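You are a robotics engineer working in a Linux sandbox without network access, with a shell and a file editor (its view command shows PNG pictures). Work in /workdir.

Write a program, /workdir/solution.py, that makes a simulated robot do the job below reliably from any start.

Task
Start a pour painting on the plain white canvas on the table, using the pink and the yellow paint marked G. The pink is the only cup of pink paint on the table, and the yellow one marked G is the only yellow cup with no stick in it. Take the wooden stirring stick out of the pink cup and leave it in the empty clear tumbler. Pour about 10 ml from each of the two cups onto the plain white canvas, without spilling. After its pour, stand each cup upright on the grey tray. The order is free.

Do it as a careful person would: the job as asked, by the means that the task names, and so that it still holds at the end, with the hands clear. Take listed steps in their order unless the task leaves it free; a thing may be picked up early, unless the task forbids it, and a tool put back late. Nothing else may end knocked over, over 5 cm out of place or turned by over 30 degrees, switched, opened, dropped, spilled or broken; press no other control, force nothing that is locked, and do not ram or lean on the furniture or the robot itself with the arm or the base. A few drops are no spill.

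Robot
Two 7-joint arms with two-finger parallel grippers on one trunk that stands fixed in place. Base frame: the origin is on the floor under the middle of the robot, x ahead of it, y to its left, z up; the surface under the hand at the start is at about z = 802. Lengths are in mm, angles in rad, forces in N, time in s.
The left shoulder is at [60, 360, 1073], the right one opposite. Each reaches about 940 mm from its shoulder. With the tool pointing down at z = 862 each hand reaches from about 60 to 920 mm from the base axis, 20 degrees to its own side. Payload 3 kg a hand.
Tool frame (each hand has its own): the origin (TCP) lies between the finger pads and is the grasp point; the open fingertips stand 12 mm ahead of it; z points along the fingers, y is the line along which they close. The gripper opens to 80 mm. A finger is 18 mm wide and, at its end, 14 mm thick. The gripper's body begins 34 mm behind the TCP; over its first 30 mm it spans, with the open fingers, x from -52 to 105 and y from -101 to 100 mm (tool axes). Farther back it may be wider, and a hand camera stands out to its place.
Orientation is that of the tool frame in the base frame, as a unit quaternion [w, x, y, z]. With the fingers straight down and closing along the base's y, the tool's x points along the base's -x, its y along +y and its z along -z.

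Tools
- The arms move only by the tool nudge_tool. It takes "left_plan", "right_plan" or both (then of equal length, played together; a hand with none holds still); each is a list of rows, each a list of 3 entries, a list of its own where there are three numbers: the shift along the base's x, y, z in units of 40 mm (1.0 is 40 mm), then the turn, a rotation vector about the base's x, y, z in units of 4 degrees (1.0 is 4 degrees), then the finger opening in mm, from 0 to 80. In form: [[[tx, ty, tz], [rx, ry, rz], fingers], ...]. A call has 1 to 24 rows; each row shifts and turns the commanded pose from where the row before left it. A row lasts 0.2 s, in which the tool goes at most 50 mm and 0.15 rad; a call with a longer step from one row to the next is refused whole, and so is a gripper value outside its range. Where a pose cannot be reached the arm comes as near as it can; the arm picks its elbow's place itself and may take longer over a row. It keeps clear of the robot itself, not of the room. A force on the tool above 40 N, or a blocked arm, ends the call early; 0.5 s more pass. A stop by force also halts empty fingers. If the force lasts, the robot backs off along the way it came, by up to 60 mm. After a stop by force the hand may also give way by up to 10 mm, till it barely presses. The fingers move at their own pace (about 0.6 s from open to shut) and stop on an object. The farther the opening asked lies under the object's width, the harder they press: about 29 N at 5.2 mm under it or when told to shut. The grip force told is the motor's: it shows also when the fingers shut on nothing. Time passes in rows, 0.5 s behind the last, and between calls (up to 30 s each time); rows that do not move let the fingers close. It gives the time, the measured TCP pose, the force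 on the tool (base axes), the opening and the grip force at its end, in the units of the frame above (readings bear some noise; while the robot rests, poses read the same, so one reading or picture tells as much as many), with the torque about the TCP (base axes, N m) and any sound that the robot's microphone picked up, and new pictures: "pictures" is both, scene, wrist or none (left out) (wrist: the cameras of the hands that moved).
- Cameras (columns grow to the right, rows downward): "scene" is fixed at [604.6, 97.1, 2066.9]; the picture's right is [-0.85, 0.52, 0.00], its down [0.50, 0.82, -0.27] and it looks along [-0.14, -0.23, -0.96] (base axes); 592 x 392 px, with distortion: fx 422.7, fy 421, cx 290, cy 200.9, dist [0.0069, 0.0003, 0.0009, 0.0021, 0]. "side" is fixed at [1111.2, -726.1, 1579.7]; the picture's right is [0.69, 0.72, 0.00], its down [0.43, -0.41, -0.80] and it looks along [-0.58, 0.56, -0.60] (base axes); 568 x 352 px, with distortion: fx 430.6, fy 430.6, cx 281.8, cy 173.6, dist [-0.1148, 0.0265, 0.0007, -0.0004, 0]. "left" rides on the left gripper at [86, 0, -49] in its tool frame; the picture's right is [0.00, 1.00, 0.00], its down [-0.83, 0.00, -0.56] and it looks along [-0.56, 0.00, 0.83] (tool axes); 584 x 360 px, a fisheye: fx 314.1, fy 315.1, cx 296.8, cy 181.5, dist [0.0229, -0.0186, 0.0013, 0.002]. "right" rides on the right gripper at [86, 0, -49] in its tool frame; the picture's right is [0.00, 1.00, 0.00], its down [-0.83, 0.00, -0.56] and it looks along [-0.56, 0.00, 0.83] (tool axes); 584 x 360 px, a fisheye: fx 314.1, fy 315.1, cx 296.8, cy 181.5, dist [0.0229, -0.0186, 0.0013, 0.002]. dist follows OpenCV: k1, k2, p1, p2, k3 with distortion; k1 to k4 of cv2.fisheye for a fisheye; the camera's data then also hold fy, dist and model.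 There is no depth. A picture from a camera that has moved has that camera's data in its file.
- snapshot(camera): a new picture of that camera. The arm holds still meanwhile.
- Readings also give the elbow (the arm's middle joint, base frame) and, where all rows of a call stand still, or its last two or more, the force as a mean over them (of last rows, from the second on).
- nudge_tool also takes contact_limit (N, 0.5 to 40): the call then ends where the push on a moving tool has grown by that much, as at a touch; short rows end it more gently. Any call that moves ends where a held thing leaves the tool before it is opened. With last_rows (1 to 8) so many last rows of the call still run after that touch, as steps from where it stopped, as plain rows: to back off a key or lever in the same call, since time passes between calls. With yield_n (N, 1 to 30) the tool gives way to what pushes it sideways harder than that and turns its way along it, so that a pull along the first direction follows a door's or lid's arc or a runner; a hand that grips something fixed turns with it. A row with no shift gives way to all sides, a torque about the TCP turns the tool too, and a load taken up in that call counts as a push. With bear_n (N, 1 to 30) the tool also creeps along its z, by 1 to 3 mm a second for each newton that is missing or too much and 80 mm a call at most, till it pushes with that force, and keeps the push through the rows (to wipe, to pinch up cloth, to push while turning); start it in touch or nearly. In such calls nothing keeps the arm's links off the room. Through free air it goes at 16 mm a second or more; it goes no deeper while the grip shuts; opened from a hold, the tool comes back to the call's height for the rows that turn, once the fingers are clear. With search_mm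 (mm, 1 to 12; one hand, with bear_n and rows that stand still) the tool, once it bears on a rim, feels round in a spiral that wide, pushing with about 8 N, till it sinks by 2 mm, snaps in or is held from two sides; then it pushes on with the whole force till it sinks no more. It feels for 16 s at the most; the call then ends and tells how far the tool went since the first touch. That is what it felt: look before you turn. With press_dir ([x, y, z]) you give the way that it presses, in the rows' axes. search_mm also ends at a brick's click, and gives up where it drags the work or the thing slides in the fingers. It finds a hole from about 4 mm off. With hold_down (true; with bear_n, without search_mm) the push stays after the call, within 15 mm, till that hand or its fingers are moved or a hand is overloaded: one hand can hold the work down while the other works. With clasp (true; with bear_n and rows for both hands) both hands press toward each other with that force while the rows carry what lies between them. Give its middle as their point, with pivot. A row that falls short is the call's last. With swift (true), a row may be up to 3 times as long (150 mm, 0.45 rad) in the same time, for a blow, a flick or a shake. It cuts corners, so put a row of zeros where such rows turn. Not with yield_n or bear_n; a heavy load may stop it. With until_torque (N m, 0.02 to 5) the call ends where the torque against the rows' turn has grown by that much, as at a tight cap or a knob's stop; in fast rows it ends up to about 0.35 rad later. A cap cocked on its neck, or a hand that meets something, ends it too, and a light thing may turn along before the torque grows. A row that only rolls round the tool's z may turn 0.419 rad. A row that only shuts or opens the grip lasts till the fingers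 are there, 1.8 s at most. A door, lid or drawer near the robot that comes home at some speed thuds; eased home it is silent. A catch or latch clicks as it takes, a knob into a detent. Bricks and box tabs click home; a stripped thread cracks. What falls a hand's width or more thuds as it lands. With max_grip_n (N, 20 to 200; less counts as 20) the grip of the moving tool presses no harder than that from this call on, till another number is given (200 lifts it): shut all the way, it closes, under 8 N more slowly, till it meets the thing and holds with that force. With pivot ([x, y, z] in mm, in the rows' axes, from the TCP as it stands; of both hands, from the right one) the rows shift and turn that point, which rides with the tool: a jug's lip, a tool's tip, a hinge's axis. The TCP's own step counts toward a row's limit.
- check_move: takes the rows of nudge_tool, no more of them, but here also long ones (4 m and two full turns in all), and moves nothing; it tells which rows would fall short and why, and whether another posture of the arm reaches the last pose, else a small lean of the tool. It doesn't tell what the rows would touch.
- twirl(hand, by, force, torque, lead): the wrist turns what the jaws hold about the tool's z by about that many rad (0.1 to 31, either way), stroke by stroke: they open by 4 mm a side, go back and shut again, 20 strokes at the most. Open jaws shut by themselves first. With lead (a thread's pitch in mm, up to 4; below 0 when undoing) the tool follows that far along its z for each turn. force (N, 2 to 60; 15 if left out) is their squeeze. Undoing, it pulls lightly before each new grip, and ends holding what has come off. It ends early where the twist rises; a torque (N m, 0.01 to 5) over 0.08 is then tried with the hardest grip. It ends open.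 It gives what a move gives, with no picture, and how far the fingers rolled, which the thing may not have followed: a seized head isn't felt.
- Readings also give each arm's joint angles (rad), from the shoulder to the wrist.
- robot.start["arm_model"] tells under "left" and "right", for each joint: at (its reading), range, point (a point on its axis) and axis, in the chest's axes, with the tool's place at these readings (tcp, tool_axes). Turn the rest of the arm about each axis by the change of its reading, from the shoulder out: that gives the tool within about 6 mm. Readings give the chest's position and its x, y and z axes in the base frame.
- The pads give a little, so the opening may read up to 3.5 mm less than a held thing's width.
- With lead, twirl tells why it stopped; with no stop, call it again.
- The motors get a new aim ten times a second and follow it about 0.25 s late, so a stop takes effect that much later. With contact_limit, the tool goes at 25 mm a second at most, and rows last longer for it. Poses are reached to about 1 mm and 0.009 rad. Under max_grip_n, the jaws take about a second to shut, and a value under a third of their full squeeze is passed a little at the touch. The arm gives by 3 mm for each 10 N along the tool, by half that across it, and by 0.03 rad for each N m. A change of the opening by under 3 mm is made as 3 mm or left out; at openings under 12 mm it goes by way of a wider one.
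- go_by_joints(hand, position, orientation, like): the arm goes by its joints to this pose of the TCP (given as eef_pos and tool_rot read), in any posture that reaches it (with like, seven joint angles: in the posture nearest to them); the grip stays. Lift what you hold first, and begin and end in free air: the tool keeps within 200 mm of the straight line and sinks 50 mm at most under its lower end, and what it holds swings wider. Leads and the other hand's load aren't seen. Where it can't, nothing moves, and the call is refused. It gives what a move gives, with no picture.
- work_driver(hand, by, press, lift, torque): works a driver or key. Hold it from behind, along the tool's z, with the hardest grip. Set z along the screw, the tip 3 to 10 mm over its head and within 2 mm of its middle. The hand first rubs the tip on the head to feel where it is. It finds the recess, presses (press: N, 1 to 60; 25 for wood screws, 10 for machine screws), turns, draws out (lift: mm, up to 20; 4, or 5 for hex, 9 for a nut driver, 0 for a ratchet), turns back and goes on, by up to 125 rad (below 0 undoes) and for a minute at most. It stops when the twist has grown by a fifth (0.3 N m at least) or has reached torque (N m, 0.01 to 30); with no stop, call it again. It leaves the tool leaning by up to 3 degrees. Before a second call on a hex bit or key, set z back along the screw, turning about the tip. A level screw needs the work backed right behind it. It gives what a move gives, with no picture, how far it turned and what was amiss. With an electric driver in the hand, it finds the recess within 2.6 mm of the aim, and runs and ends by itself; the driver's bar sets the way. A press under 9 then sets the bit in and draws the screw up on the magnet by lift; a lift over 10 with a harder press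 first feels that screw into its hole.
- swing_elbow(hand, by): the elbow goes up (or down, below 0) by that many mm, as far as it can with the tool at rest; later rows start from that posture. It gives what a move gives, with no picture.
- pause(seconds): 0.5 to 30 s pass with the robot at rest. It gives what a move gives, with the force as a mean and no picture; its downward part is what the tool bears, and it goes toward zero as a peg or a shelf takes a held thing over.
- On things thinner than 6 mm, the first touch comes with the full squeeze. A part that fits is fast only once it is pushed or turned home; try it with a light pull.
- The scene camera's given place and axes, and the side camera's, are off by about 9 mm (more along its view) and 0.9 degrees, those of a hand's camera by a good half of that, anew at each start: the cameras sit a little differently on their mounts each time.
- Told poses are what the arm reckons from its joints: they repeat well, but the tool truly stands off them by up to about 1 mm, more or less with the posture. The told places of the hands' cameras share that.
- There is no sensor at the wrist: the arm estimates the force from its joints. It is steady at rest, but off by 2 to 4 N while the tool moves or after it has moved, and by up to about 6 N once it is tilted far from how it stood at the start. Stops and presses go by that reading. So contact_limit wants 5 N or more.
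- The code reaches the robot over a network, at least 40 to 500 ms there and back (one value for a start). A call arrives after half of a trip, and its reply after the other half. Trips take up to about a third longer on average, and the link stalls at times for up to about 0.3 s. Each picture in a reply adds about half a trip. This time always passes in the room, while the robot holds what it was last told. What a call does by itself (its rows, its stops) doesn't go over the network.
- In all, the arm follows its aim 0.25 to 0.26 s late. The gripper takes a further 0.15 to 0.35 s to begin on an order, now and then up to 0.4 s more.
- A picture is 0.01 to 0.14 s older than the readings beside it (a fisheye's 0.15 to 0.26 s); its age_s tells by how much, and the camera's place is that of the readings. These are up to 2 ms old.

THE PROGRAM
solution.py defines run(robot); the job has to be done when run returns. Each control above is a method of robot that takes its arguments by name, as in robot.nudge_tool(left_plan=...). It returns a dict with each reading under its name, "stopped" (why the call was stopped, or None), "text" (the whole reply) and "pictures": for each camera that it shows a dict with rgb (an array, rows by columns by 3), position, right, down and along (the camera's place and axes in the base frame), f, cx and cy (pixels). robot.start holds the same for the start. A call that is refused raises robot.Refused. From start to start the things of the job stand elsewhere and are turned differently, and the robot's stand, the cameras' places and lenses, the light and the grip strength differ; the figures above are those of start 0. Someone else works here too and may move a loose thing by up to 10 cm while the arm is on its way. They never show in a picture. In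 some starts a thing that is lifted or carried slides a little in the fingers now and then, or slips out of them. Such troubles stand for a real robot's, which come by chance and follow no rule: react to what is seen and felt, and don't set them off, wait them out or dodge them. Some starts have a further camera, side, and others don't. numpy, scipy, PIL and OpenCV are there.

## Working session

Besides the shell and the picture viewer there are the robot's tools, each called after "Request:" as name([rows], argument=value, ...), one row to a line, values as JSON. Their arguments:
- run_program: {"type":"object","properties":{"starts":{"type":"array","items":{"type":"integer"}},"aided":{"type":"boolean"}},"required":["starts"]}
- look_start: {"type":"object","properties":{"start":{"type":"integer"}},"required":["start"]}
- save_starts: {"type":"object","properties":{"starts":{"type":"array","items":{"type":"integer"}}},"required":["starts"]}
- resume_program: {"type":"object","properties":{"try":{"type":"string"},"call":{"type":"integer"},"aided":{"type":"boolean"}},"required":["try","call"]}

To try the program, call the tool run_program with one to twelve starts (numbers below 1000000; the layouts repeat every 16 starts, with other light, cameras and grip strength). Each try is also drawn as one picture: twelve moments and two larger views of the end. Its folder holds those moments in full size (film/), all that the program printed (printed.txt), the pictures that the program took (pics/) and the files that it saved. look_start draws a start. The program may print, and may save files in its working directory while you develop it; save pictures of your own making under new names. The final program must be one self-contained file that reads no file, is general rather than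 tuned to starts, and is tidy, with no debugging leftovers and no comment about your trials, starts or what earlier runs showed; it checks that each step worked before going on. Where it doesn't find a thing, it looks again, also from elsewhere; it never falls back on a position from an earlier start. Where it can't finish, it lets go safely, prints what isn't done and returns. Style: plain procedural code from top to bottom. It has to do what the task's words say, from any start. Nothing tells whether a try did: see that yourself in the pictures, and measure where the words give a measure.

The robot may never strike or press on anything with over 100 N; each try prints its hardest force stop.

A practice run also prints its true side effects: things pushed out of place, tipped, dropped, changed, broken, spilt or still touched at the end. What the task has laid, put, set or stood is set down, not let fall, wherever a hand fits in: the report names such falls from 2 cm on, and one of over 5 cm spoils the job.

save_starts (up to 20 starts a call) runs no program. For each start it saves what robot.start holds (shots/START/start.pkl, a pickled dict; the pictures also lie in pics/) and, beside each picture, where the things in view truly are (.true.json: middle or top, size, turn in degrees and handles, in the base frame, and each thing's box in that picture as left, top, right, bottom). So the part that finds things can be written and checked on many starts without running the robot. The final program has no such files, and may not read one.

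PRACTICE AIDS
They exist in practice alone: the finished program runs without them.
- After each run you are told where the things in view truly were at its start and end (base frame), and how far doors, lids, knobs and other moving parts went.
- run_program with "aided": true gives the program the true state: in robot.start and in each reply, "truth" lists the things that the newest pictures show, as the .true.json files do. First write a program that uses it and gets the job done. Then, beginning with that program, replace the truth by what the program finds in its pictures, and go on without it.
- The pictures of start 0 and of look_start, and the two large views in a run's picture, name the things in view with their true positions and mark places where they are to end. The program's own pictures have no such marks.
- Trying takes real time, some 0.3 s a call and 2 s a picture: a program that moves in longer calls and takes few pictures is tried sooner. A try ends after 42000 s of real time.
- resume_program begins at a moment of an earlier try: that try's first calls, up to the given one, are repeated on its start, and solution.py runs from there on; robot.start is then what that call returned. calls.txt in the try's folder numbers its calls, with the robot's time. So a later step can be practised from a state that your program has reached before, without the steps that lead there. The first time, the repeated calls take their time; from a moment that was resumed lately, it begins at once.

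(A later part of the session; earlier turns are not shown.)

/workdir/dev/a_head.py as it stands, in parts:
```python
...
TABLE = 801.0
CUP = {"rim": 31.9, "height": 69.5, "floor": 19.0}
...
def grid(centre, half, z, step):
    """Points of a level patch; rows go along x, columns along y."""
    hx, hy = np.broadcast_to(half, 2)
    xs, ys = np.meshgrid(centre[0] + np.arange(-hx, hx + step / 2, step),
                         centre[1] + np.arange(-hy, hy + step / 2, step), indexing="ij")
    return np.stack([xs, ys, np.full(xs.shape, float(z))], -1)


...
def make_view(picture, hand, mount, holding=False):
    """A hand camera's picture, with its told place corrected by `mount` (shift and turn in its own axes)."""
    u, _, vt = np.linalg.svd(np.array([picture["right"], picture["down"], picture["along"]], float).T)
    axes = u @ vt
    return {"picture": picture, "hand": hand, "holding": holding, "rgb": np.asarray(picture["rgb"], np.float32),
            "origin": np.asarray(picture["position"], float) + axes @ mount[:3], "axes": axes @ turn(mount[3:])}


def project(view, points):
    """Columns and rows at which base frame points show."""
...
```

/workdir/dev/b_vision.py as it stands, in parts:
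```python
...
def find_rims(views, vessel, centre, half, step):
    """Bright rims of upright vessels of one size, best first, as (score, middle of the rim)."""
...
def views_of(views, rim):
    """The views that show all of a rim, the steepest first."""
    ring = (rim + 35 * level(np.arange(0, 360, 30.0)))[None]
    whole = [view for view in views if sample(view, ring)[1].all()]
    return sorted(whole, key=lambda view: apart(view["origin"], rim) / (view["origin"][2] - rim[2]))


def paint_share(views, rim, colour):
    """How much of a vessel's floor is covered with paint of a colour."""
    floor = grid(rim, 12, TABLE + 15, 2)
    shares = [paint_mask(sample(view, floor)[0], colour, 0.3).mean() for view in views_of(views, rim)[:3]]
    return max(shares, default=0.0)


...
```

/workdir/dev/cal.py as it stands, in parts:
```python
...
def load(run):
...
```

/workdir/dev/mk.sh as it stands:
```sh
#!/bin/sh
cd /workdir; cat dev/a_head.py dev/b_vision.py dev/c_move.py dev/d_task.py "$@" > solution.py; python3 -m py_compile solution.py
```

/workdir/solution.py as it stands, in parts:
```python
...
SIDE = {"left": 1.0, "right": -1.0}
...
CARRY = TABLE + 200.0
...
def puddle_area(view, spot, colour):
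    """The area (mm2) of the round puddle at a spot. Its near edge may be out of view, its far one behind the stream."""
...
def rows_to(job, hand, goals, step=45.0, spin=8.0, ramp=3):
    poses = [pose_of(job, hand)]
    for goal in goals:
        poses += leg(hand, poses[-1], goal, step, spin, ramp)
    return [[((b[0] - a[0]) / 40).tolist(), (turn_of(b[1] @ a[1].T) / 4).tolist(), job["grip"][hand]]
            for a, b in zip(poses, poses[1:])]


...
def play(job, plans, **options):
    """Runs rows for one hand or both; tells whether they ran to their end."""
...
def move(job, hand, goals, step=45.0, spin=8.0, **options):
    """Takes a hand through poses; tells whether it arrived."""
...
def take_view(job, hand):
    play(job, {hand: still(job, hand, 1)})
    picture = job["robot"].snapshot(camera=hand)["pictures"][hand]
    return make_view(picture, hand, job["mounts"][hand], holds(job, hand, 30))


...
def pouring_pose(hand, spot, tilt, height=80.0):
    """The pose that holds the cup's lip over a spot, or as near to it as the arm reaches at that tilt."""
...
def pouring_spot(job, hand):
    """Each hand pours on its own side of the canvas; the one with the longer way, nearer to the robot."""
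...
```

```bash
cd /workdir && cat > tmp/lg.py <<'EOF'
import pickle,sys,numpy as np
np.set_printoptions(precision=1, suppress=True, linewidth=200)
run=sys.argv[1]; a=int(sys.argv[2]) if len(sys.argv)>2 else 0; b=int(sys.argv[3]) if len(sys.argv)>3 else 10**6
L=pickle.load(open(f'runs/{run}/log.pkl','rb'))
for i,e in enumerate(L):
    if not a<=i<=b: continue
    r=e['r']; s=f"{i} {e['call'][:5]} {e['where'][:48]:48s}"
    hands=[h for h in('left','right') if h+'_plan' in e['args']]
    if e['call']=='nudge_tool':
        h=hands[-1]
        s+=f" t={r['clock']:.1f} {h[0]} n={len(e['args'][h+'_plan'])} {np.array(r[h+'_eef_pos'])} w={r[h+'_grip_width']} F={np.array(r[h+'_wrist_force'])}"
        if r['stopped']: s+=' STOP '+str(r['stopped'])[:120]
    elif e['call']=='check_move': s+=' '+r['text'][:100].replace('\n',' ')
    if r.get('pictures'): s+=' PIC'
    print(s)
EOF
cat > tmp/ml.py <<'EOF'
import pickle,sys,numpy as np,cv2
sys.path.insert(0,'tmp')
run=sys.argv[1]; idx=eval(sys.argv[2]); cols=int(sys.argv[3]) if len(sys.argv)>3 else 3
sc=float(sys.argv[4]) if len(sys.argv)>4 else 1.0
L=pickle.load(open(f'runs/{run}/log.pkl','rb'))
ims=[]
for i in idx:
    for k,p in (L[i]['r'].get('pictures') or {}).items():
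        im=cv2.resize(np.ascontiguousarray(np.array(p['rgb'],np.uint8)[...,::-1]),(int(584*sc),int(360*sc)),interpolation=cv2.INTER_AREA)
        cv2.putText(im,f'{i} {k}',(5,18),0,0.6,(0,255,0),2); ims.append(im)
while len(ims)%cols: ims.append(np.zeros_like(ims[0]))
cv2.imwrite('tmp/m.png',np.vstack([np.hstack(ims[i:i+cols]) for i in range(0,len(ims),cols)]))
EOF
python3 tmp/lg.py 009_start0 12 95
```

```text
12 snaps survey<look_round                                PIC
13 nudge move<from_above<look_at                          t=25.7 r n=7 [ 379.9 -436.6  992.2] w=79.9 F=[ 1.9  0.8 -2.4]
14 nudge take_view<from_above<look_at                     t=26.5 r n=1 [ 380.2 -436.4  992.3] w=79.9 F=[ 1.7  1.1 -2.4]
15 snaps take_view<from_above<look_at                     PIC
16 nudge move<from_above<look_at<take_stick               t=28.9 r n=7 [ 501.  -260.   992.7] w=79.9 F=[-0.3 -0.5  0.2]
17 nudge take_view<from_above<look_at<take_stick          t=29.6 r n=1 [ 501.  -260.4  992.8] w=79.9 F=[-0.2 -0.4  0.3]
18 snaps take_view<from_above<look_at<take_stick          PIC
19 check can_reach<choose<take_stick                      every row is in reach
20 nudge move<take_stick                                  t=35.1 r n=23 [ 416.5 -260.5 1000.5] w=79.9 F=[ 0.9  0.1 -1.6]
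21 nudge move<take_stick                                  t=36.4 r n=4 [ 416.5 -259.9  946.3] w=79.9 F=[ 0.1  0.5 -0.7]
22 nudge take_view<take_stick                             t=37.2 r n=1 [ 416.7 -260.   946.5] w=79.9 F=[ 0.3  0.9 -0.8]
23 snaps take_view<take_stick                             PIC
24 nudge move<take_stick                                  t=38.6 r n=3 [ 416.4 -261.9  925.1] w=35.5 F=[-1.1 -1.1 -0.7]
25 nudge move<take_stick                                  t=40.9 r n=9 [ 416.3 -260.6  894.2] w=35.5 F=[ 0.3 -1.5 -1. ]
26 nudge set_grip<take_stick                              t=43.3 r n=3 [ 416.3 -260.6  894.2] w=8.4 F=[-0.1 -1.6 -0.8]
27 nudge move<rise<take_stick                             t=45.3 r n=7 [ 415.8 -260.1 1041.6] w=8.4 F=[ 1.9 -1.  -1.5]
28 check can_reach<choose<leave_stick                     every row is in reach
29 nudge move<leave_stick                                 t=47.7 r n=9 [ 309.2 -418.3 1040.7] w=8.4 F=[ 0.5 -1.  -0.3]
30 nudge take_view<leave_stick                            t=48.5 r n=1 [ 309.2 -418.3 1040.7] w=8.4 F=[ 0.7 -1.  -0.5]
31 snaps take_view<leave_stick                            PIC
32 nudge move<leave_stick                                 t=50.0 r n=4 [ 310.  -419.2 1000.8] w=8.4 F=[-0.6 -0.5  0. ]
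33 nudge move<leave_stick                                 t=52.0 r n=7 [ 309.7 -418.9  920.2] w=8.4 F=[-0.1 -1.6  0.2]
34 nudge move<leave_stick                                 t=54.3 r n=9 [ 309.7 -419.   900.6] w=8.4 F=[ 1.3 -1.1  0.3]
35 nudge take_view<leave_stick                            t=55.1 r n=1 [ 309.6 -419.   900.6] w=8.4 F=[ 1.3 -1.4  0.4]
36 snaps take_view<leave_stick                            PIC
37 nudge set_grip<leave_stick                             t=56.8 r n=3 [ 309.7 -419.   900.6] w=30.2 F=[ 1.3 -1.1  0.4]
38 nudge move<rise<leave_stick                            t=58.5 r n=6 [ 309.2 -418.4 1001.5] w=30.2 F=[ 1.4 -0.8 -2. ]
39 nudge move<from_above<look_at                          t=61.7 r n=13 [ 345.1 -426.6  996. ] w=79.9 F=[ 0.8 -1.5  0.4]
40 nudge move<from_above<look_at                          t=64.9 r n=13 [ 381.5 -435.4  992.2] w=79.9 F=[ 1.4 -1.9 -1.1]
41 nudge take_view<from_above<look_at                     t=65.6 r n=1 [ 381.5 -435.4  992.2] w=79.9 F=[ 1.5 -1.9 -1.1]
42 snaps take_view<from_above<look_at                     PIC
43 nudge move<from_above<look_at<take_cup                 t=67.7 r n=7 [ 500.3 -260.2  991.6] w=79.9 F=[-0.2 -1.1 -1. ]
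44 nudge take_view<from_above<look_at<take_cup            t=68.5 r n=1 [ 500.2 -260.3  991.6] w=79.9 F=[-0.2 -0.9 -1.1]
45 snaps take_view<from_above<look_at<take_cup            PIC
46 check can_reach<choose<take_cup                        every row is in reach
47 nudge move<take_cup                                    t=70.5 r n=6 [ 458.4 -269.6  981.2] w=79.9 F=[ 2.2 -3.7  0. ]
48 nudge move<take_cup                                    t=71.9 r n=4 [ 457.9 -268.5  924.6] w=79.9 F=[-2.2 -3.1  0.6]
49 nudge take_view<take_cup                               t=72.6 r n=1 [ 458.  -268.5  924.8] w=79.9 F=[-2.1 -3.   0.3]
50 snaps take_view<take_cup                               PIC
51 nudge move<rise<look_at<take_cup                       t=74.2 r n=4 [ 457.7 -268.8  981.9] w=79.9 F=[ 0.7 -2.3 -3.9]
52 nudge move<from_above<look_at<take_cup                 t=75.9 r n=6 [ 501.  -259.6  991.5] w=79.9 F=[ 0.5 -0.8 -1.3]
53 nudge take_view<from_above<look_at<take_cup            t=76.7 r n=1 [ 501.  -259.7  991.4] w=79.9 F=[ 0.7 -0.3 -1.3]
54 snaps take_view<from_above<look_at<take_cup            PIC
55 check can_reach<choose<take_cup                        every row is in reach
56 nudge move<take_cup                                    t=78.7 r n=6 [ 457.8 -268.7  980.8] w=79.9 F=[-0.4 -0.3 -0.2]
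57 nudge move<take_cup                                    t=80.1 r n=4 [ 457.6 -269.5  925.5] w=79.9 F=[ 1.5 -2.2  1.3]
58 nudge take_view<take_cup                               t=80.8 r n=1 [ 457.6 -269.5  925.9] w=79.9 F=[ 1.4 -2.2  1.5]
59 snaps take_view<take_cup                               PIC
60 nudge move<rise<look_at<take_cup                       t=82.4 r n=4 [ 457.9 -269.8  981.4] w=79.9 F=[ 0.2 -0.6 -1.2]
61 nudge move<from_above<look_at<take_cup                 t=84.1 r n=6 [ 500.5 -259.1  991.9] w=79.9 F=[ 2.6 -1.6 -2. ]
62 nudge take_view<from_above<look_at<take_cup            t=84.9 r n=1 [ 500.3 -259.3  991.9] w=79.9 F=[ 2.7 -1.6 -2. ]
63 snaps take_view<from_above<look_at<take_cup            PIC
64 check can_reach<choose<take_cup                        every row is in reach
65 nudge move<take_cup                                    t=86.9 r n=6 [ 459.  -269.2  981.2] w=79.9 F=[ 1.5 -1.4 -0.9]
66 nudge move<take_cup                                    t=88.3 r n=4 [ 457.3 -269.4  925.2] w=79.9 F=[-0.7 -0.7 -0.2]
67 nudge take_view<take_cup                               t=89.0 r n=1 [ 457.3 -269.3  925.6] w=79.9 F=[-0.8 -0.6 -0.2]
68 snaps take_view<take_cup                               PIC
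69 nudge move<rise<park                                   t=90.8 r n=5 [ 457.1 -269.5 1000.9] w=79.9 F=[ 0.  -1.  -1.5]
70 nudge move<park                                        t=92.9 r n=8 [ 470.3 -340.2 1160. ] w=79.9 F=[ 1.7 -0.4  0.6]
71 nudge move<from_above<look_at<take_cup                 t=94.9 l n=7 [388.8 339.3 992.1] w=79.9 F=[0.5 1.2 0.9]
72 nudge take_view<from_above<look_at<take_cup            t=95.7 l n=1 [389.1 339.4 992.4] w=79.9 F=[0.6 1.2 0.8]
73 snaps take_view<from_above<look_at<take_cup            PIC
74 check can_reach<choose<take_cup                        every row is in reach
75 nudge move<take_cup                                    t=97.3 l n=4 [344.6 341.9 980.2] w=79.9 F=[ 1.9 -0.8  0.8]
76 nudge move<take_cup                                    t=98.6 l n=4 [344.  340.8 925.7] w=79.9 F=[-0.5  0.3  2.5]
77 nudge take_view<take_cup                               t=99.4 l n=1 [344.  340.8 926. ] w=79.9 F=[-0.4  0.3  2.3]
78 snaps take_view<take_cup                               PIC
79 nudge move<take_cup                                    t=100.7 l n=3 [342.8 341.6 892.5] w=79.9 F=[0.3 0.6 2. ]
80 nudge move<take_cup                                    t=103.3 l n=10 [343.5 342.2 856.1] w=79.9 F=[0.7 0.4 1.4]
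81 nudge take_view<take_cup                               t=104.1 l n=1 [343.5 342.2 856.2] w=79.9 F=[0.7 0.4 1.4]
82 snaps take_view<take_cup                               PIC
83 nudge set_grip<take_cup                                t=107.1 l n=3 [343.6 342.  856.3] w=50.6 F=[0.8 0.5 1.3]
84 nudge take_view<take_cup                               t=107.9 l n=1 [343.6 342.  856.3] w=50.6 F=[0.7 0.4 1.3]
85 snaps take_view<take_cup                               PIC
86 nudge move<take_cup                                    t=110.5 l n=10 [ 343.4  342.3 1001.2] w=50.6 F=[ 0.6  0.1 -2.4]
87 nudge move<pour                                        t=113.9 l n=14 [ 605.6  115.4 1014.9] w=50.6 F=[-0.7 -0.3  0.9]
88 nudge move<pour                                        t=116.7 l n=11 [ 785.6   34.5 1015.8] w=50.6 F=[-0.5  0.9 -0.2]
89 nudge take_view<check_slab<pour                        t=117.4 l n=1 [ 785.7   34.8 1016.4] w=50.6 F=[-0.5  0.4 -0.3]
90 snaps take_view<check_slab<pour                        PIC
91 nudge move<pour                                        t=119.7 l n=8 [802.5  28.7 995.8] w=50.6 F=[-0.6  0.2  0.2]
92 nudge move<pour                                        t=121.5 l n=6 [798.5  29.1 955.3] w=50.6 F=[-0.5  1.4  1.3]
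93 nudge take_view<pour                                   t=122.2 l n=1 [798.5  29.1 955.4] w=50.6 F=[-0.5  1.5  1.4]
94 snaps take_view<pour                                   PIC
95 nudge pour                                             t=123.1 l n=1 [797.3  29.4 955.6] w=50.6 F=[-0.3  0.4  0.3] PIC
```

```bash
cd /workdir && python3 tmp/ml.py 009_start0 "[31,36,42,45,50,78]" 3
```

```text
(no output)
```

View /workdir/tmp/m.png

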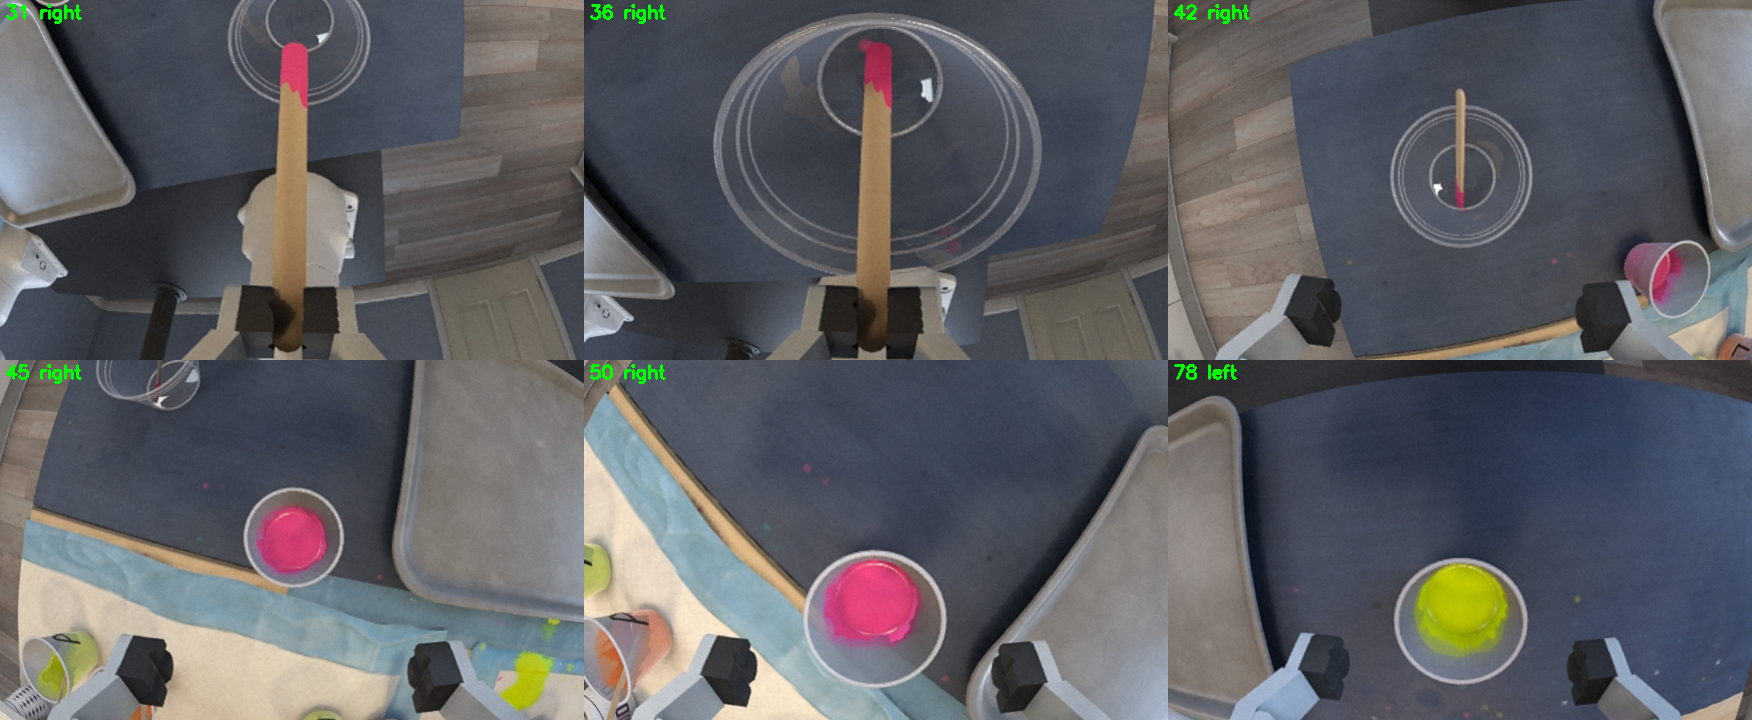

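```bash
cd /workdir && cat > tmp/rp.py <<'EOF'
import pickle,sys,numpy as np
np.set_printoptions(precision=2, suppress=True, linewidth=200)
src=''.join(open(f'/workdir/dev/{n}.py').read() for n in('a_head','b_vision','c_move','d_task'))
exec(src)
def load(run): return pickle.load(open(f'/workdir/runs/{run}/log.pkl','rb'))
def V(L,i,holding=False):
    (h,p),=L[i]['r']['pictures'].items()
    return make_view(p,h,L[0]['job']['mounts'][h],holding)
EOF
cat > tmp/t1.py <<'EOF'
exec(open('tmp/rp.py').read())
L=load('009_start0')
for i in (50,59,68):
    v=V(L,i); rim=L[i]['rims']['pink']
    rs=find_rims([v],CUP,rim,180,0.75)
    print(rim,rs[:3],[len(views_of([v],r)) for s,r in rs[:3]],[paint_share([v],r,'pink') for s,r in rs[:3]])
    print(v['rgb'][235,290], cv2.cvtColor(v['rgb'][235:236,290:291]/255,cv2.COLOR_RGB2HSV))
    print(project(v,grid(rim,12,TABLE+15,12)))
EOF
python3 tmp/t1.py
```

```text
[ 458.   -269.25  870.5 ] [(0.8107715845108032, array([ 457.25, -269.25,  870.5 ])), (0.22821833193302155, array([ 621.5, -375. ,  870.5]))] [0, 0] [0.0, 0.0]
[226.  65. 122.] [[[338.76   0.71   0.89]]]
(array([[291.16, 305.37, 319.36],
       [277.78, 291.96, 305.95],
       [264.69, 278.8 , 292.76]], dtype=float32), array([[207.93, 221.24, 234.27],
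       [221.87, 235.  , 247.82],
       [235.47, 248.4 , 261.  ]], dtype=float32))
[ 458.   -269.25  870.5 ] [(0.8308457136154175, array([ 457.25, -269.25,  870.5 ])), (0.23128986358642578, array([ 621.5, -375. ,  870.5]))] [0, 0] [0.0, 0.0]
[217.  64. 118.] [[[338.82   0.71   0.85]]]
(array([[292.15, 306.23, 320.09],
       [278.77, 292.82, 306.68],
       [265.66, 279.65, 293.49]], dtype=float32), array([[207.95, 221.23, 234.24],
       [221.76, 234.87, 247.66],
       [235.25, 248.14, 260.71]], dtype=float32))
[ 458.   -269.25  870.5 ] [(0.8147960901260376, array([ 457.25, -269.25,  870.5 ])), (0.22524991631507874, array([ 620.75, -375.  ,  870.5 ]))] [0, 0] [0.0, 0.0]
[198.  59. 110.] [[[337.99   0.7    0.78]]]
(array([[291.23, 305.36, 319.28],
       [277.86, 291.96, 305.88],
       [264.77, 278.81, 292.7 ]], dtype=float32), array([[209.68, 222.96, 235.96],
       [223.54, 236.64, 249.43],
       [237.06, 249.95, 262.52]], dtype=float32))
```

```bash
cd /workdir && python3 tmp/lg.py 009_start0 96 135 | cut -c1-140; python3 tmp/ml.py 009_start0 "[101,103,106,110,113,116,118,119,120,121,124,127]" 3
```

```text
96 nudge pour                                             t=123.9 l n=1 [797.9  30.1 954.9] w=50.6 F=[-1.1  0.3  0.5] PIC
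97 nudge pour                                             t=124.8 l n=1 [797.3  29.4 955.9] w=50.6 F=[-0.5 -0.1 -0.6] PIC
98 nudge pour                                             t=125.6 l n=1 [795.5  31.2 955.5] w=50.6 F=[-0.4 -0.1  0.9] PIC
99 nudge pour                                             t=126.4 l n=1 [796.2  30.3 955.3] w=50.6 F=[-0.3 -0.1  0.8] PIC
100 nudge pour                                             t=127.3 l n=1 [795.1  30.9 955.8] w=50.6 F=[-0.5  0.3 -0.5] PIC
101 nudge pour                                             t=128.2 l n=1 [794.9  31.3 955.5] w=50.6 F=[-1.7  0.4 -0.2] PIC
102 nudge pour                                             t=129.0 l n=1 [794.   31.9 955.2] w=50.6 F=[-0.8 -0.1 -0.5] PIC
103 nudge pour                                             t=129.8 l n=1 [794.1  32.  955.1] w=50.6 F=[-0.8 -0.1 -0.6] PIC
104 nudge pour                                             t=130.6 l n=1 [794.   32.  955.1] w=50.6 F=[-0.8 -0.1 -0.5] PIC
105 nudge pour                                             t=131.4 l n=1 [794.   32.  955.1] w=50.6 F=[-0.8 -0.1 -0.5] PIC
106 nudge pour                                             t=132.2 l n=1 [794.1  32.  955.1] w=50.6 F=[-0.8 -0.1 -0.5] PIC
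107 nudge pour                                             t=133.0 l n=1 [794.   32.  955.1] w=50.6 F=[-0.8 -0.1 -0.6] PIC
108 nudge pour                                             t=133.9 l n=1 [794.1  32.  955.1] w=50.6 F=[-0.8 -0.1 -0.5] PIC
109 nudge pour                                             t=134.7 l n=1 [794.   32.  955.1] w=50.6 F=[-0.8 -0.1 -0.5] PIC
110 nudge pour                                             t=135.5 l n=1 [794.   32.  955.1] w=50.6 F=[-0.8  0.  -0.5] PIC
111 nudge pour                                             t=136.3 l n=1 [794.   32.  955.1] w=50.6 F=[-0.8  0.  -0.5] PIC
112 nudge pour                                             t=137.1 l n=1 [794.3  30.5 956.1] w=50.6 F=[-0.2  0.3  0. ] PIC
113 nudge pour                                             t=137.9 l n=1 [793.8  32.5 954.7] w=50.6 F=[0.2 0.9 1.2] PIC
114 nudge pour                                             t=138.8 l n=1 [791.8  31.2 956.1] w=50.6 F=[ 0.2  0.4 -0.8] PIC
115 nudge pour                                             t=139.6 l n=1 [792.   31.3 955.9] w=50.6 F=[ 0.2  0.5 -0.8] PIC
116 nudge pour                                             t=140.4 l n=1 [793.1  31.9 955.3] w=50.6 F=[-1.  -0.3  0.8] PIC
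117 nudge pour                                             t=141.2 l n=1 [792.2  32.4 956.5] w=50.6 F=[0.4 0.7 0. ] PIC
118 nudge pour                                             t=142.0 l n=1 [791.8  32.4 954.7] w=50.6 F=[-0.7  0.4  0.5] PIC
119 nudge pour                                             t=142.8 l n=1 [790.8  32.9 955. ] w=50.6 F=[-0.9  0.   0.3] PIC
120 nudge pour                                             t=143.7 l n=1 [791.   33.2 955. ] w=50.6 F=[-1.   0.1  0.4] PIC
121 nudge pour                                             t=144.5 l n=1 [791.   33.2 955. ] w=50.6 F=[-0.8  0.1  0.4] PIC
122 nudge pour                                             t=145.7 l n=3 [799.8  27.9 956.1] w=50.6 F=[-1.   0.7  0. ]
123 pause pour                                            
124 nudge take_view<pour                                   t=148.0 l n=1 [800.   28.1 956.2] w=50.6 F=[-0.7  0.8 -0.1]
125 snaps take_view<pour                                   PIC
126 pause pour                                            
127 nudge take_view<pour                                   t=155.5 l n=1 [800.1  28.2 956.2] w=50.6 F=[-0.6  0.9 -0.1]
128 snaps take_view<pour                                   PIC
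129 nudge move<pour                                        t=158.2 l n=10 [ 785.8   35.8 1016.1] w=50.6 F=[-0.2  1.  -1.4]
130 nudge move<pour                                        t=160.9 l n=11 [ 605.5  116.5 1016.1] w=50.6 F=[ 1.  -1.5 -0.2]
131 nudge move<stand_cup                                   t=163.3 l n=9 [ 415.8   72.3 1084.6] w=50.6 F=[ 0.6  0.1 -0.5]
132 nudge take_view<check_slab<stand_cup                   t=164.1 l n=1 [ 415.7   72.3 1084.6] w=50.6 F=[ 0.5  0.2 -0.5]
133 snaps take_view<check_slab<stand_cup                   PIC
134 check can_reach<choose<stand_cup                       every row is in reach
135 nudge move<stand_cup                                   t=166.2 l n=7 [ 355.8   73.6 1001.7] w=50.6 F=[ 1.4 -0.9  1.8]
```

View /workdir/tmp/m.png

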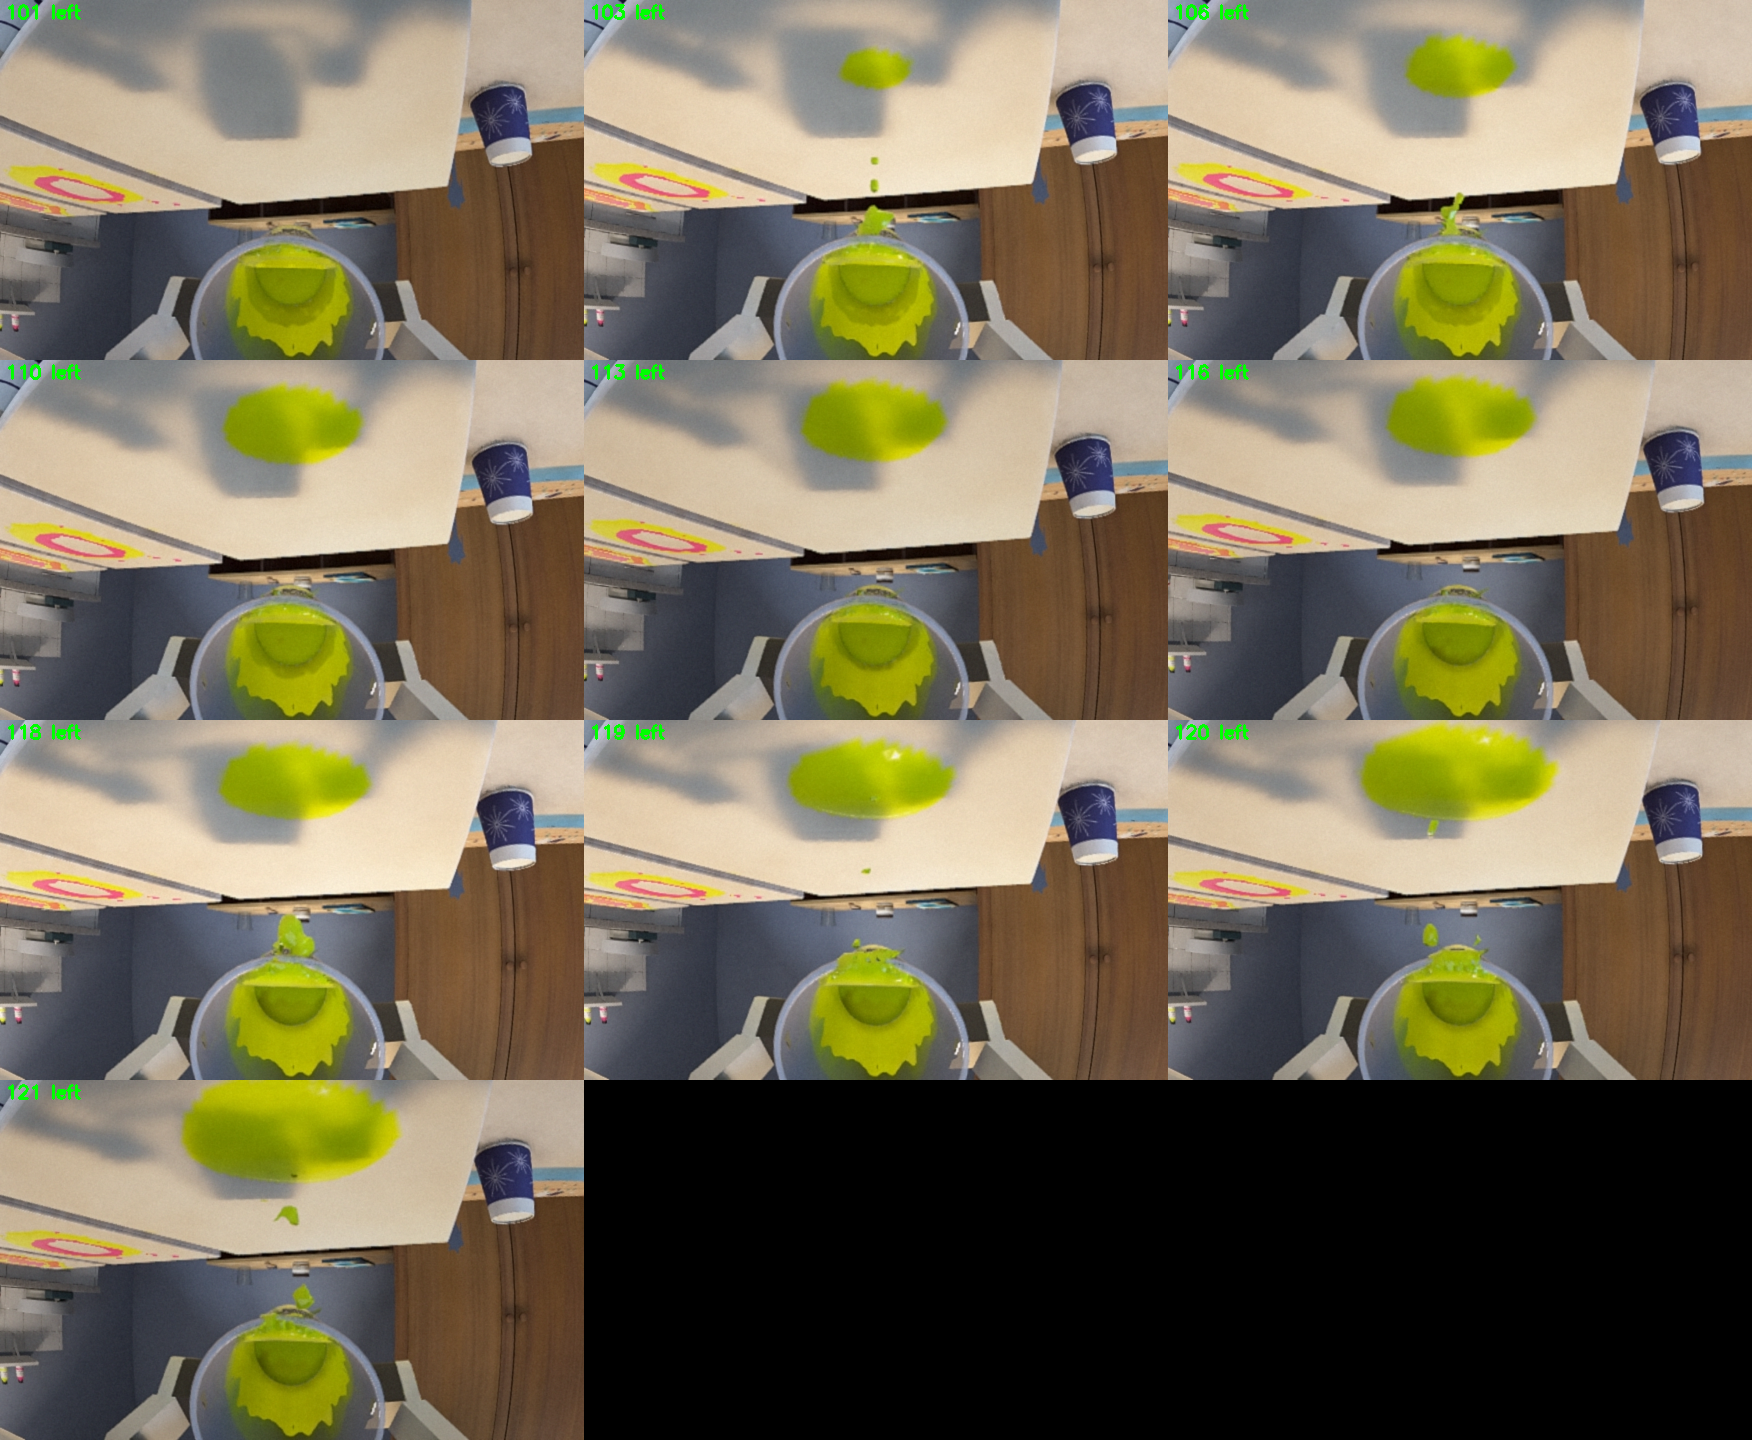

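```bash
cd /workdir && cat > tmp/t2.py <<'EOF'
import pickle,cv2,numpy as np
ims=[]
for run,idx in (('009_start0',[94,97,100,101,102,104,107,108,109,113,117,118,125,128]),):
    L=pickle.load(open(f'runs/{run}/log.pkl','rb'))
    for i in idx:
        (h,p),=L[i]['r']['pictures'].items()
        im=cv2.resize(np.ascontiguousarray(np.array(p['rgb'],np.uint8)[195:315,225:355,::-1]),None,fx=2.5,fy=2.5,interpolation=cv2.INTER_CUBIC)
        cv2.putText(im,str(i),(5,18),0,0.6,(0,255,0),2); ims.append(im)
ims.append(ims[0]*0)
cv2.imwrite('tmp/m.png',np.vstack([np.hstack(ims[i:i+5]) for i in range(0,15,5)]))
EOF
python3 tmp/t2.py; sed -n 88,100p runs/009_start0/calls.txt | cut -c1-150
```

```text
88 116.7 s nudge_tool
89 117.4 s nudge_tool
90 117.5 s snapshot
91 119.7 s nudge_tool
92 121.5 s nudge_tool
93 122.2 s nudge_tool
94 122.3 s snapshot
95 123.1 s nudge_tool
96 123.9 s nudge_tool
97 124.8 s nudge_tool
98 125.6 s nudge_tool
99 126.4 s nudge_tool
100 127.3 s nudge_tool
```

View /workdir/tmp/m.png

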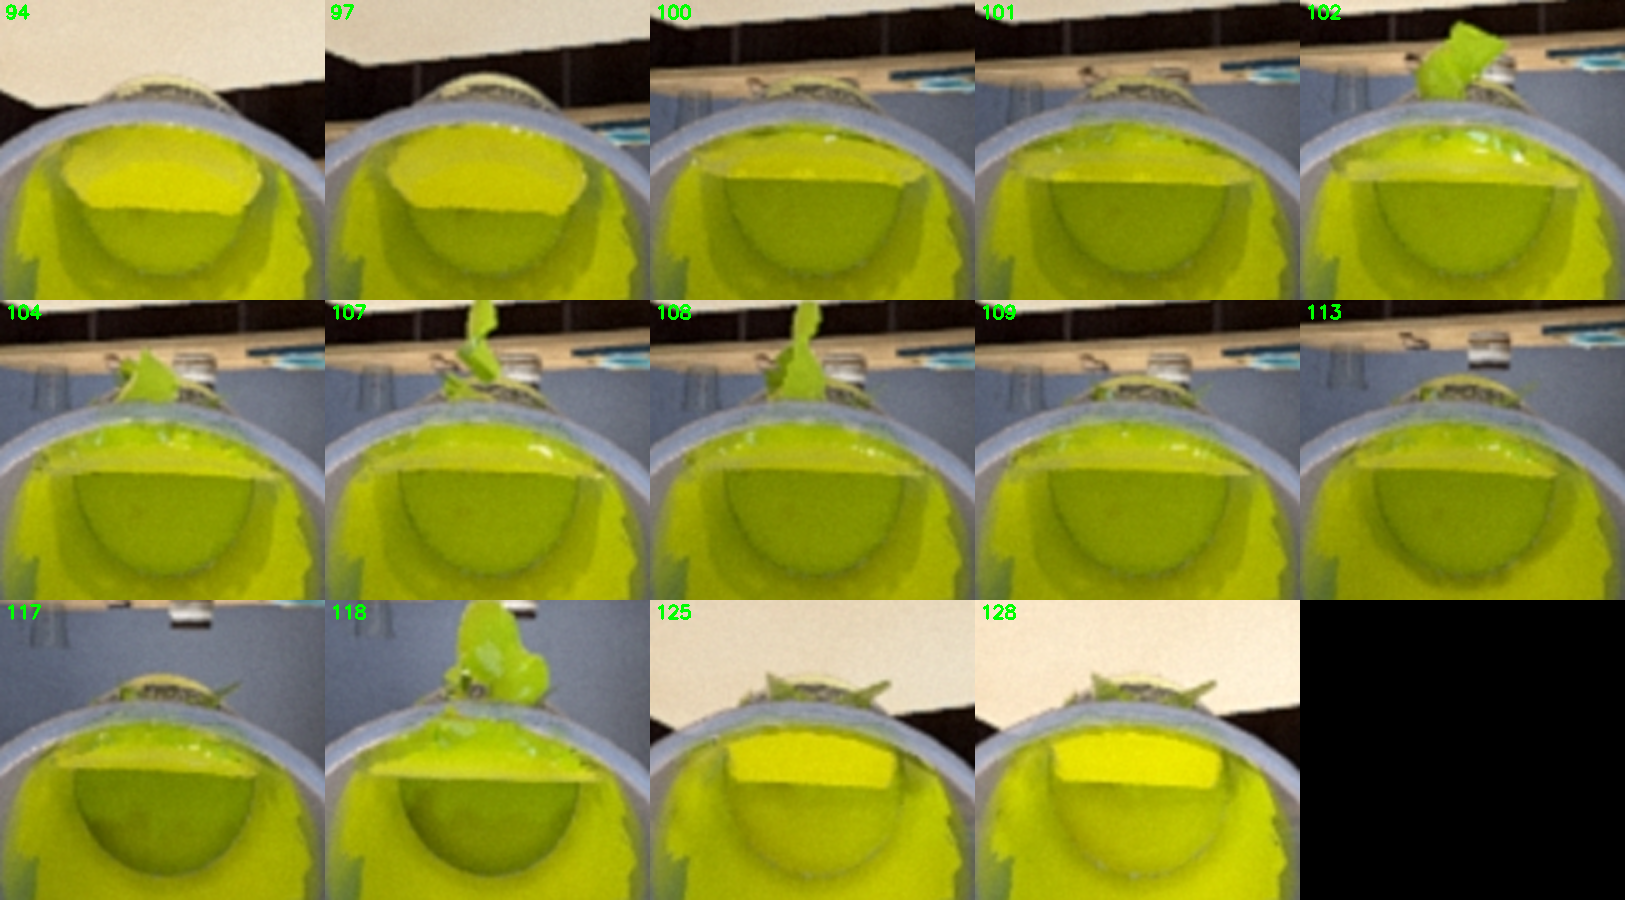

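```bash
cd /workdir
cat > dev/res.py <<'EOF'
import pickle,sys,subprocess,base64
run,call,exp=sys.argv[1],int(sys.argv[2]),sys.argv[3]
L=pickle.load(open(f'/workdir/runs/{run}/log.pkl','rb'))
job=dict(L[0]['job']); job['rims']=L[call]['rims']
grip={'left':80.0,'right':80.0}
for e in L[:call+1]:
    if e['call']=='nudge_tool':
        for h in grip:
            if h+'_plan' in e['args']: grip[h]=e['args'][h+'_plan'][-1][2]
job['grip']=grip
open('/workdir/tmp/z_res.py','w').write(f'''
import pickle,base64
{open(exp).read()}
def run(robot):
    job=pickle.loads(base64.b64decode({base64.b64encode(pickle.dumps(job))!r}))
    job.update(robot=robot,reading=robot.start)
    if 'clock' not in robot.start: job['reading']=robot.pause(seconds=0.5)
    exp(job)
''')
subprocess.run(['sh','/workdir/dev/mk.sh','tmp/z_res.py','dev/z_log.py'])
EOF
cat > tmp/x1.py <<'EOF'
def dump(job,hand,spot,colour):
    high=CARRY-spot[2]+15
    move(job, hand, [pouring_pose(hand, spot, 35, high)], step=15, spin=3)
    s2=np.array([480.,330.*SIDE[hand],TABLE])
    move(job, hand, [pouring_pose(hand, s2, 35, 215)], step=22, spin=3)
    move(job, hand, [pouring_pose(hand, s2, 60, 150), pouring_pose(hand, s2, 84, 150)], step=15, spin=2)
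    job['reading']=job['robot'].pause(seconds=30)
    job['reading']=job['robot'].pause(seconds=30)
    take_view(job,hand)
    move(job, hand, [pouring_pose(hand, s2, 40, 150)], step=15, spin=2)
    print('dump area',puddle_area(take_view(job,hand),s2,colour))
def exp(job):
    hand,colour='left','yellow'
    spot=pouring_spot(job,hand); log=[]
    for tilt in np.r_[np.arange(63,70,1.0),np.arange(70,84.1,0.5)]:
        play(job, {hand: rows_to(job, hand, [pouring_pose(hand, spot, tilt)], ramp=1)}, pictures="wrist")
        picture = job["reading"]["pictures"][hand]
        area = puddle_area(make_view(picture, hand, job["mounts"][hand], True), spot, colour)
        log.append((job["reading"]["clock"] - picture["age_s"], area, tilt))
        if area>4700: break
    play(job, {hand: rows_to(job, hand, [pouring_pose(hand, spot, 55)], ramp=1)})
    for wait in (0.5,0.5,1,3,6,20):
        job["reading"] = job["robot"].pause(seconds=wait)
        v=take_view(job, hand)
        log.append((job["reading"]["clock"], puddle_area(v, spot, colour), 55))
    print("POUR", colour, [(round(t, 1), round(a), float(th)) for t, a, th in log])
    dump(job,hand,spot,colour)
EOF
python3 dev/res.py 009_start0 93 tmp/x1.py; grep -n "spill" -B3 -A25 runs/008_start0/solution.py | tail -5; tail -40 runs/008_start0/solution.py
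```

```text
    n = max(len(rl), len(rr)) + 2
    rl += [[[0,0,0],[0,0,0],gl]] * (n - len(rl))
    rr += [[[0,0,0],[0,0,0],gr]] * (n - len(rr))
    for i in range(0, n, 24):
        r = robot.nudge_tool(left_plan=rl[i:i+24], right_plan=rr[i:i+24])
        S['r'] = r
        if r['stopped']:
            print('STOP', r['stopped']); break
    for hand, t in (('left', tl), ('right', tr)):
        p1, R1 = pose_of(r, hand)
        e = np.linalg.norm(p1 - t[0]), np.degrees(np.linalg.norm(rotvec(R1 @ t[1].T)))
        if e[0] > 2 or e[1] > 1: print(tag, hand, 'err', e, r[hand + '_joint angles'], r['text'].split('\n')[-1])
        if tag: snap(robot, hand, tag)

def run(robot):
    S['r'] = robot.start
    try:
        main(robot)
    finally:
        dump()

def main(robot):
    rad = math.radians
    R = tool_axes(0, rad(-30))
    lip_t = R.T @ np.array([-31.0, 0, 14])
    def to(lip, hd, th, **kw):
        R2 = tool_axes(hd, rad(th - 30))
        go(robot, 'left', np.array(lip) - R2 @ lip_t, R2, 0, **kw)
    if S['r']['left_eef_pos'][1] < 100:
        to([810, 15, 934], -0.43, 55, step=30, astep=0.14)
        for t in (1, 2, 5, 20, 30):
            snap(robot, 'right', f'after')
            S['r'] = robot.pause(seconds=t)
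        snap(robot, 'right', f'after')
        snap(robot, 'left', f'after')
        to([850, 190, 960], -0.2, 55, step=20, astep=0.05)
    to([860, 190, 1000], -0.2, 75, step=20, astep=0.05)
    to([860, 190, 1010], -0.2, 108, step=20, astep=0.05)
    S['r'] = robot.pause(seconds=30)
    snap(robot, 'left', f'empty')
```

Request:
resume_program(try="009_start0", call=93, aided=true)

```text
start 0: the program ran to its end; ended at 272 s after 60 calls; force stops 0; side effects: cup G yellow tipped; spilled 5 ml or g; cup G yellow is still touched; something was spilt; picture: runs/010_start0/film.png
truly, at the start (base frame, mm): pink-tipped cup-g stirring stick middle [443.0, -267.0, 853.0], turned -12.0 degrees; plastic tumbler middle [337.0, -426.0, 836.0], turned 18.0 degrees; paint cup middle [459.0, -270.0, 836.0], turned -90.0 degrees; white canvas middle [842.0, -7.0, 868.0], turned -91.0 degrees; drip tray middle [326.0, -6.0, 811.0], turned -87.0 degrees; paint cup middle [344.0, 341.0, 835.0], turned -45.0 degrees; orange-tipped cup-g stirring stick middle [634.0, 73.0, 856.0], turned 99.0 degrees; paint cup middle [631.0, 89.0, 837.0], turned -90.0 degrees; yellow-tipped cup-p stirring stick middle [644.0, 249.0, 854.0], turned 36.0 degrees; paper cup middle [724.0, 138.0, 831.0], turned -58.0 degrees; paper cup middle [714.0, 66.0, 831.0], turned -82.0 degrees; paint cup middle [656.0, 258.0, 837.0], turned -90.0 degrees; orange-tipped cup-p stirring stick middle [660.0, 337.0, 854.0], turned -150.0 degrees; paper cup middle [731.0, 294.0, 831.0], turned -70.0 degrees; paint cup middle [647.0, 330.0, 837.0], turned -90.0 degrees; orange-tipped cup-a stirring stick middle [625.0, -361.0, 856.0], turned -108.0 degrees
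truly, at the end (base frame, mm): pink-tipped cup-g stirring stick middle [323.0, -424.0, 848.0], turned -14.0 degrees; plastic tumbler middle [337.0, -426.0, 836.0], turned 18.0 degrees; paint cup middle [459.0, -270.0, 836.0], turned -90.0 degrees; white canvas middle [842.0, -7.0, 868.0], turned -91.0 degrees; drip tray middle [326.0, -6.0, 811.0], turned -87.0 degrees; paint cup middle [524.0, 325.0, 935.0], turned -55.0 degrees; orange-tipped cup-p stirring stick middle [660.0, 337.0, 854.0], turned -150.0 degrees; paint cup middle [647.0, 330.0, 837.0], turned -90.0 degrees; yellow-tipped cup-p stirring stick middle [644.0, 249.0, 854.0], turned 36.0 degrees; plastic tumbler middle [631.0, 410.0, 838.0], turned -90.0 degrees; paint cup middle [656.0, 258.0, 837.0], turned -90.0 degrees; paper cup middle [731.0, 294.0, 831.0], turned -70.0 degrees; plastic tumbler middle [724.0, 403.0, 838.0], turned -90.0 degrees; teal-tipped stirring stick middle [734.0, 415.0, 848.0], turned -129.0 degrees; paint cup middle [631.0, 89.0, 837.0], turned -90.0 degrees; orange-tipped cup-g stirring stick middle [634.0, 73.0, 856.0], turned 99.0 degrees
```

```bash
cd /workdir && cat runs/010_start0/out.txt; python3 tmp/ml.py 010_start0 "[48,57,60]" 3; python3 tmp/lg.py 010_start0 45 | cut -c1-130
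```

```text
POUR yellow [(122.8, 0, 63.0), (123.6, 0, 64.0), (124.5, 0, 65.0), (125.3, 0, 66.0), (126.1, 0, 67.0), (126.9, 0, 68.0), (127.7, 0, 69.0), (128.5, 0, 70.0), (129.4, 0, 70.5), (130.2, 0, 71.0), (131.0, 0, 71.5), (131.8, 0, 72.0), (132.6, 0, 72.5), (133.4, 0, 73.0), (134.2, 0, 73.5), (135.0, 0, 74.0), (135.9, 0, 74.5), (136.7, 0, 75.0), (137.5, 0, 75.5), (138.3, 0, 76.0), (139.1, 1093, 76.5), (139.9, 1823, 77.0), (140.8, 2482, 77.5), (141.6, 2997, 78.0), (142.4, 3608, 78.5), (143.2, 3982, 79.0), (144.0, 4382, 79.5), (144.9, 4599, 80.0), (145.7, 4996, 80.5), (149.2, 5762, 55.0), (151.2, 6010, 55.0), (153.7, 6136, 55.0), (158.1, 6135, 55.0), (165.6, 6136, 55.0), (187.0, 6123, 55.0)]
dump area 1749.1138965931636
45 snaps take_view<exp                                    PIC
46 pause exp                                             
47 nudge take_view<exp                                    t=187.0 l n=1 [801.8  29.5 955.7] w=50.4 F=[-0.6  0.3 -0.6]
48 snaps take_view<exp                                    PIC
49 nudge move<dump<exp                                    t=189.5 l n=9 [ 785.    35.3 1015.4] w=50.4 F=[ 0.   0.4 -1. ]
50 nudge move<dump<exp                                    t=194.3 l n=21 [ 511.3  327.5 1015.5] w=50.4 F=[ 1.  -0.9 -0.7]
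51 nudge move<dump<exp                                    t=197.9 l n=15 [503.8 329.  950.9] w=50.4 F=[ 0.2 -0.2  0. ]
52 nudge move<dump<exp                                    t=203.4 l n=14 [492.8 329.1 950.5] w=50.4 F=[ 0.5 -0.9 -0.3]
53 pause dump<exp                                        
54 pause dump<exp                                        
55 nudge take_view<dump<exp                               t=265.4 l n=1 [493.  329.  950.5] w=50.4 F=[ 0.5 -0.7 -0.2]
56 snaps take_view<dump<exp                               PIC
57 nudge move<dump<exp                                    t=268.6 l n=13 [502.4 327.4 951.2] w=50.4 F=[-0.3 -0.1  0.1]
58 nudge move<dump<exp                                    t=271.6 l n=12 [510.9 326.9 950.4] w=50.4 F=[ 0.3 -0.6  0.7]
59 nudge take_view<dump<exp                               t=272.4 l n=1 [510.9 327.  950.4] w=50.4 F=[ 0.3 -0.6  0.8]
60 snaps take_view<dump<exp                               PIC
```

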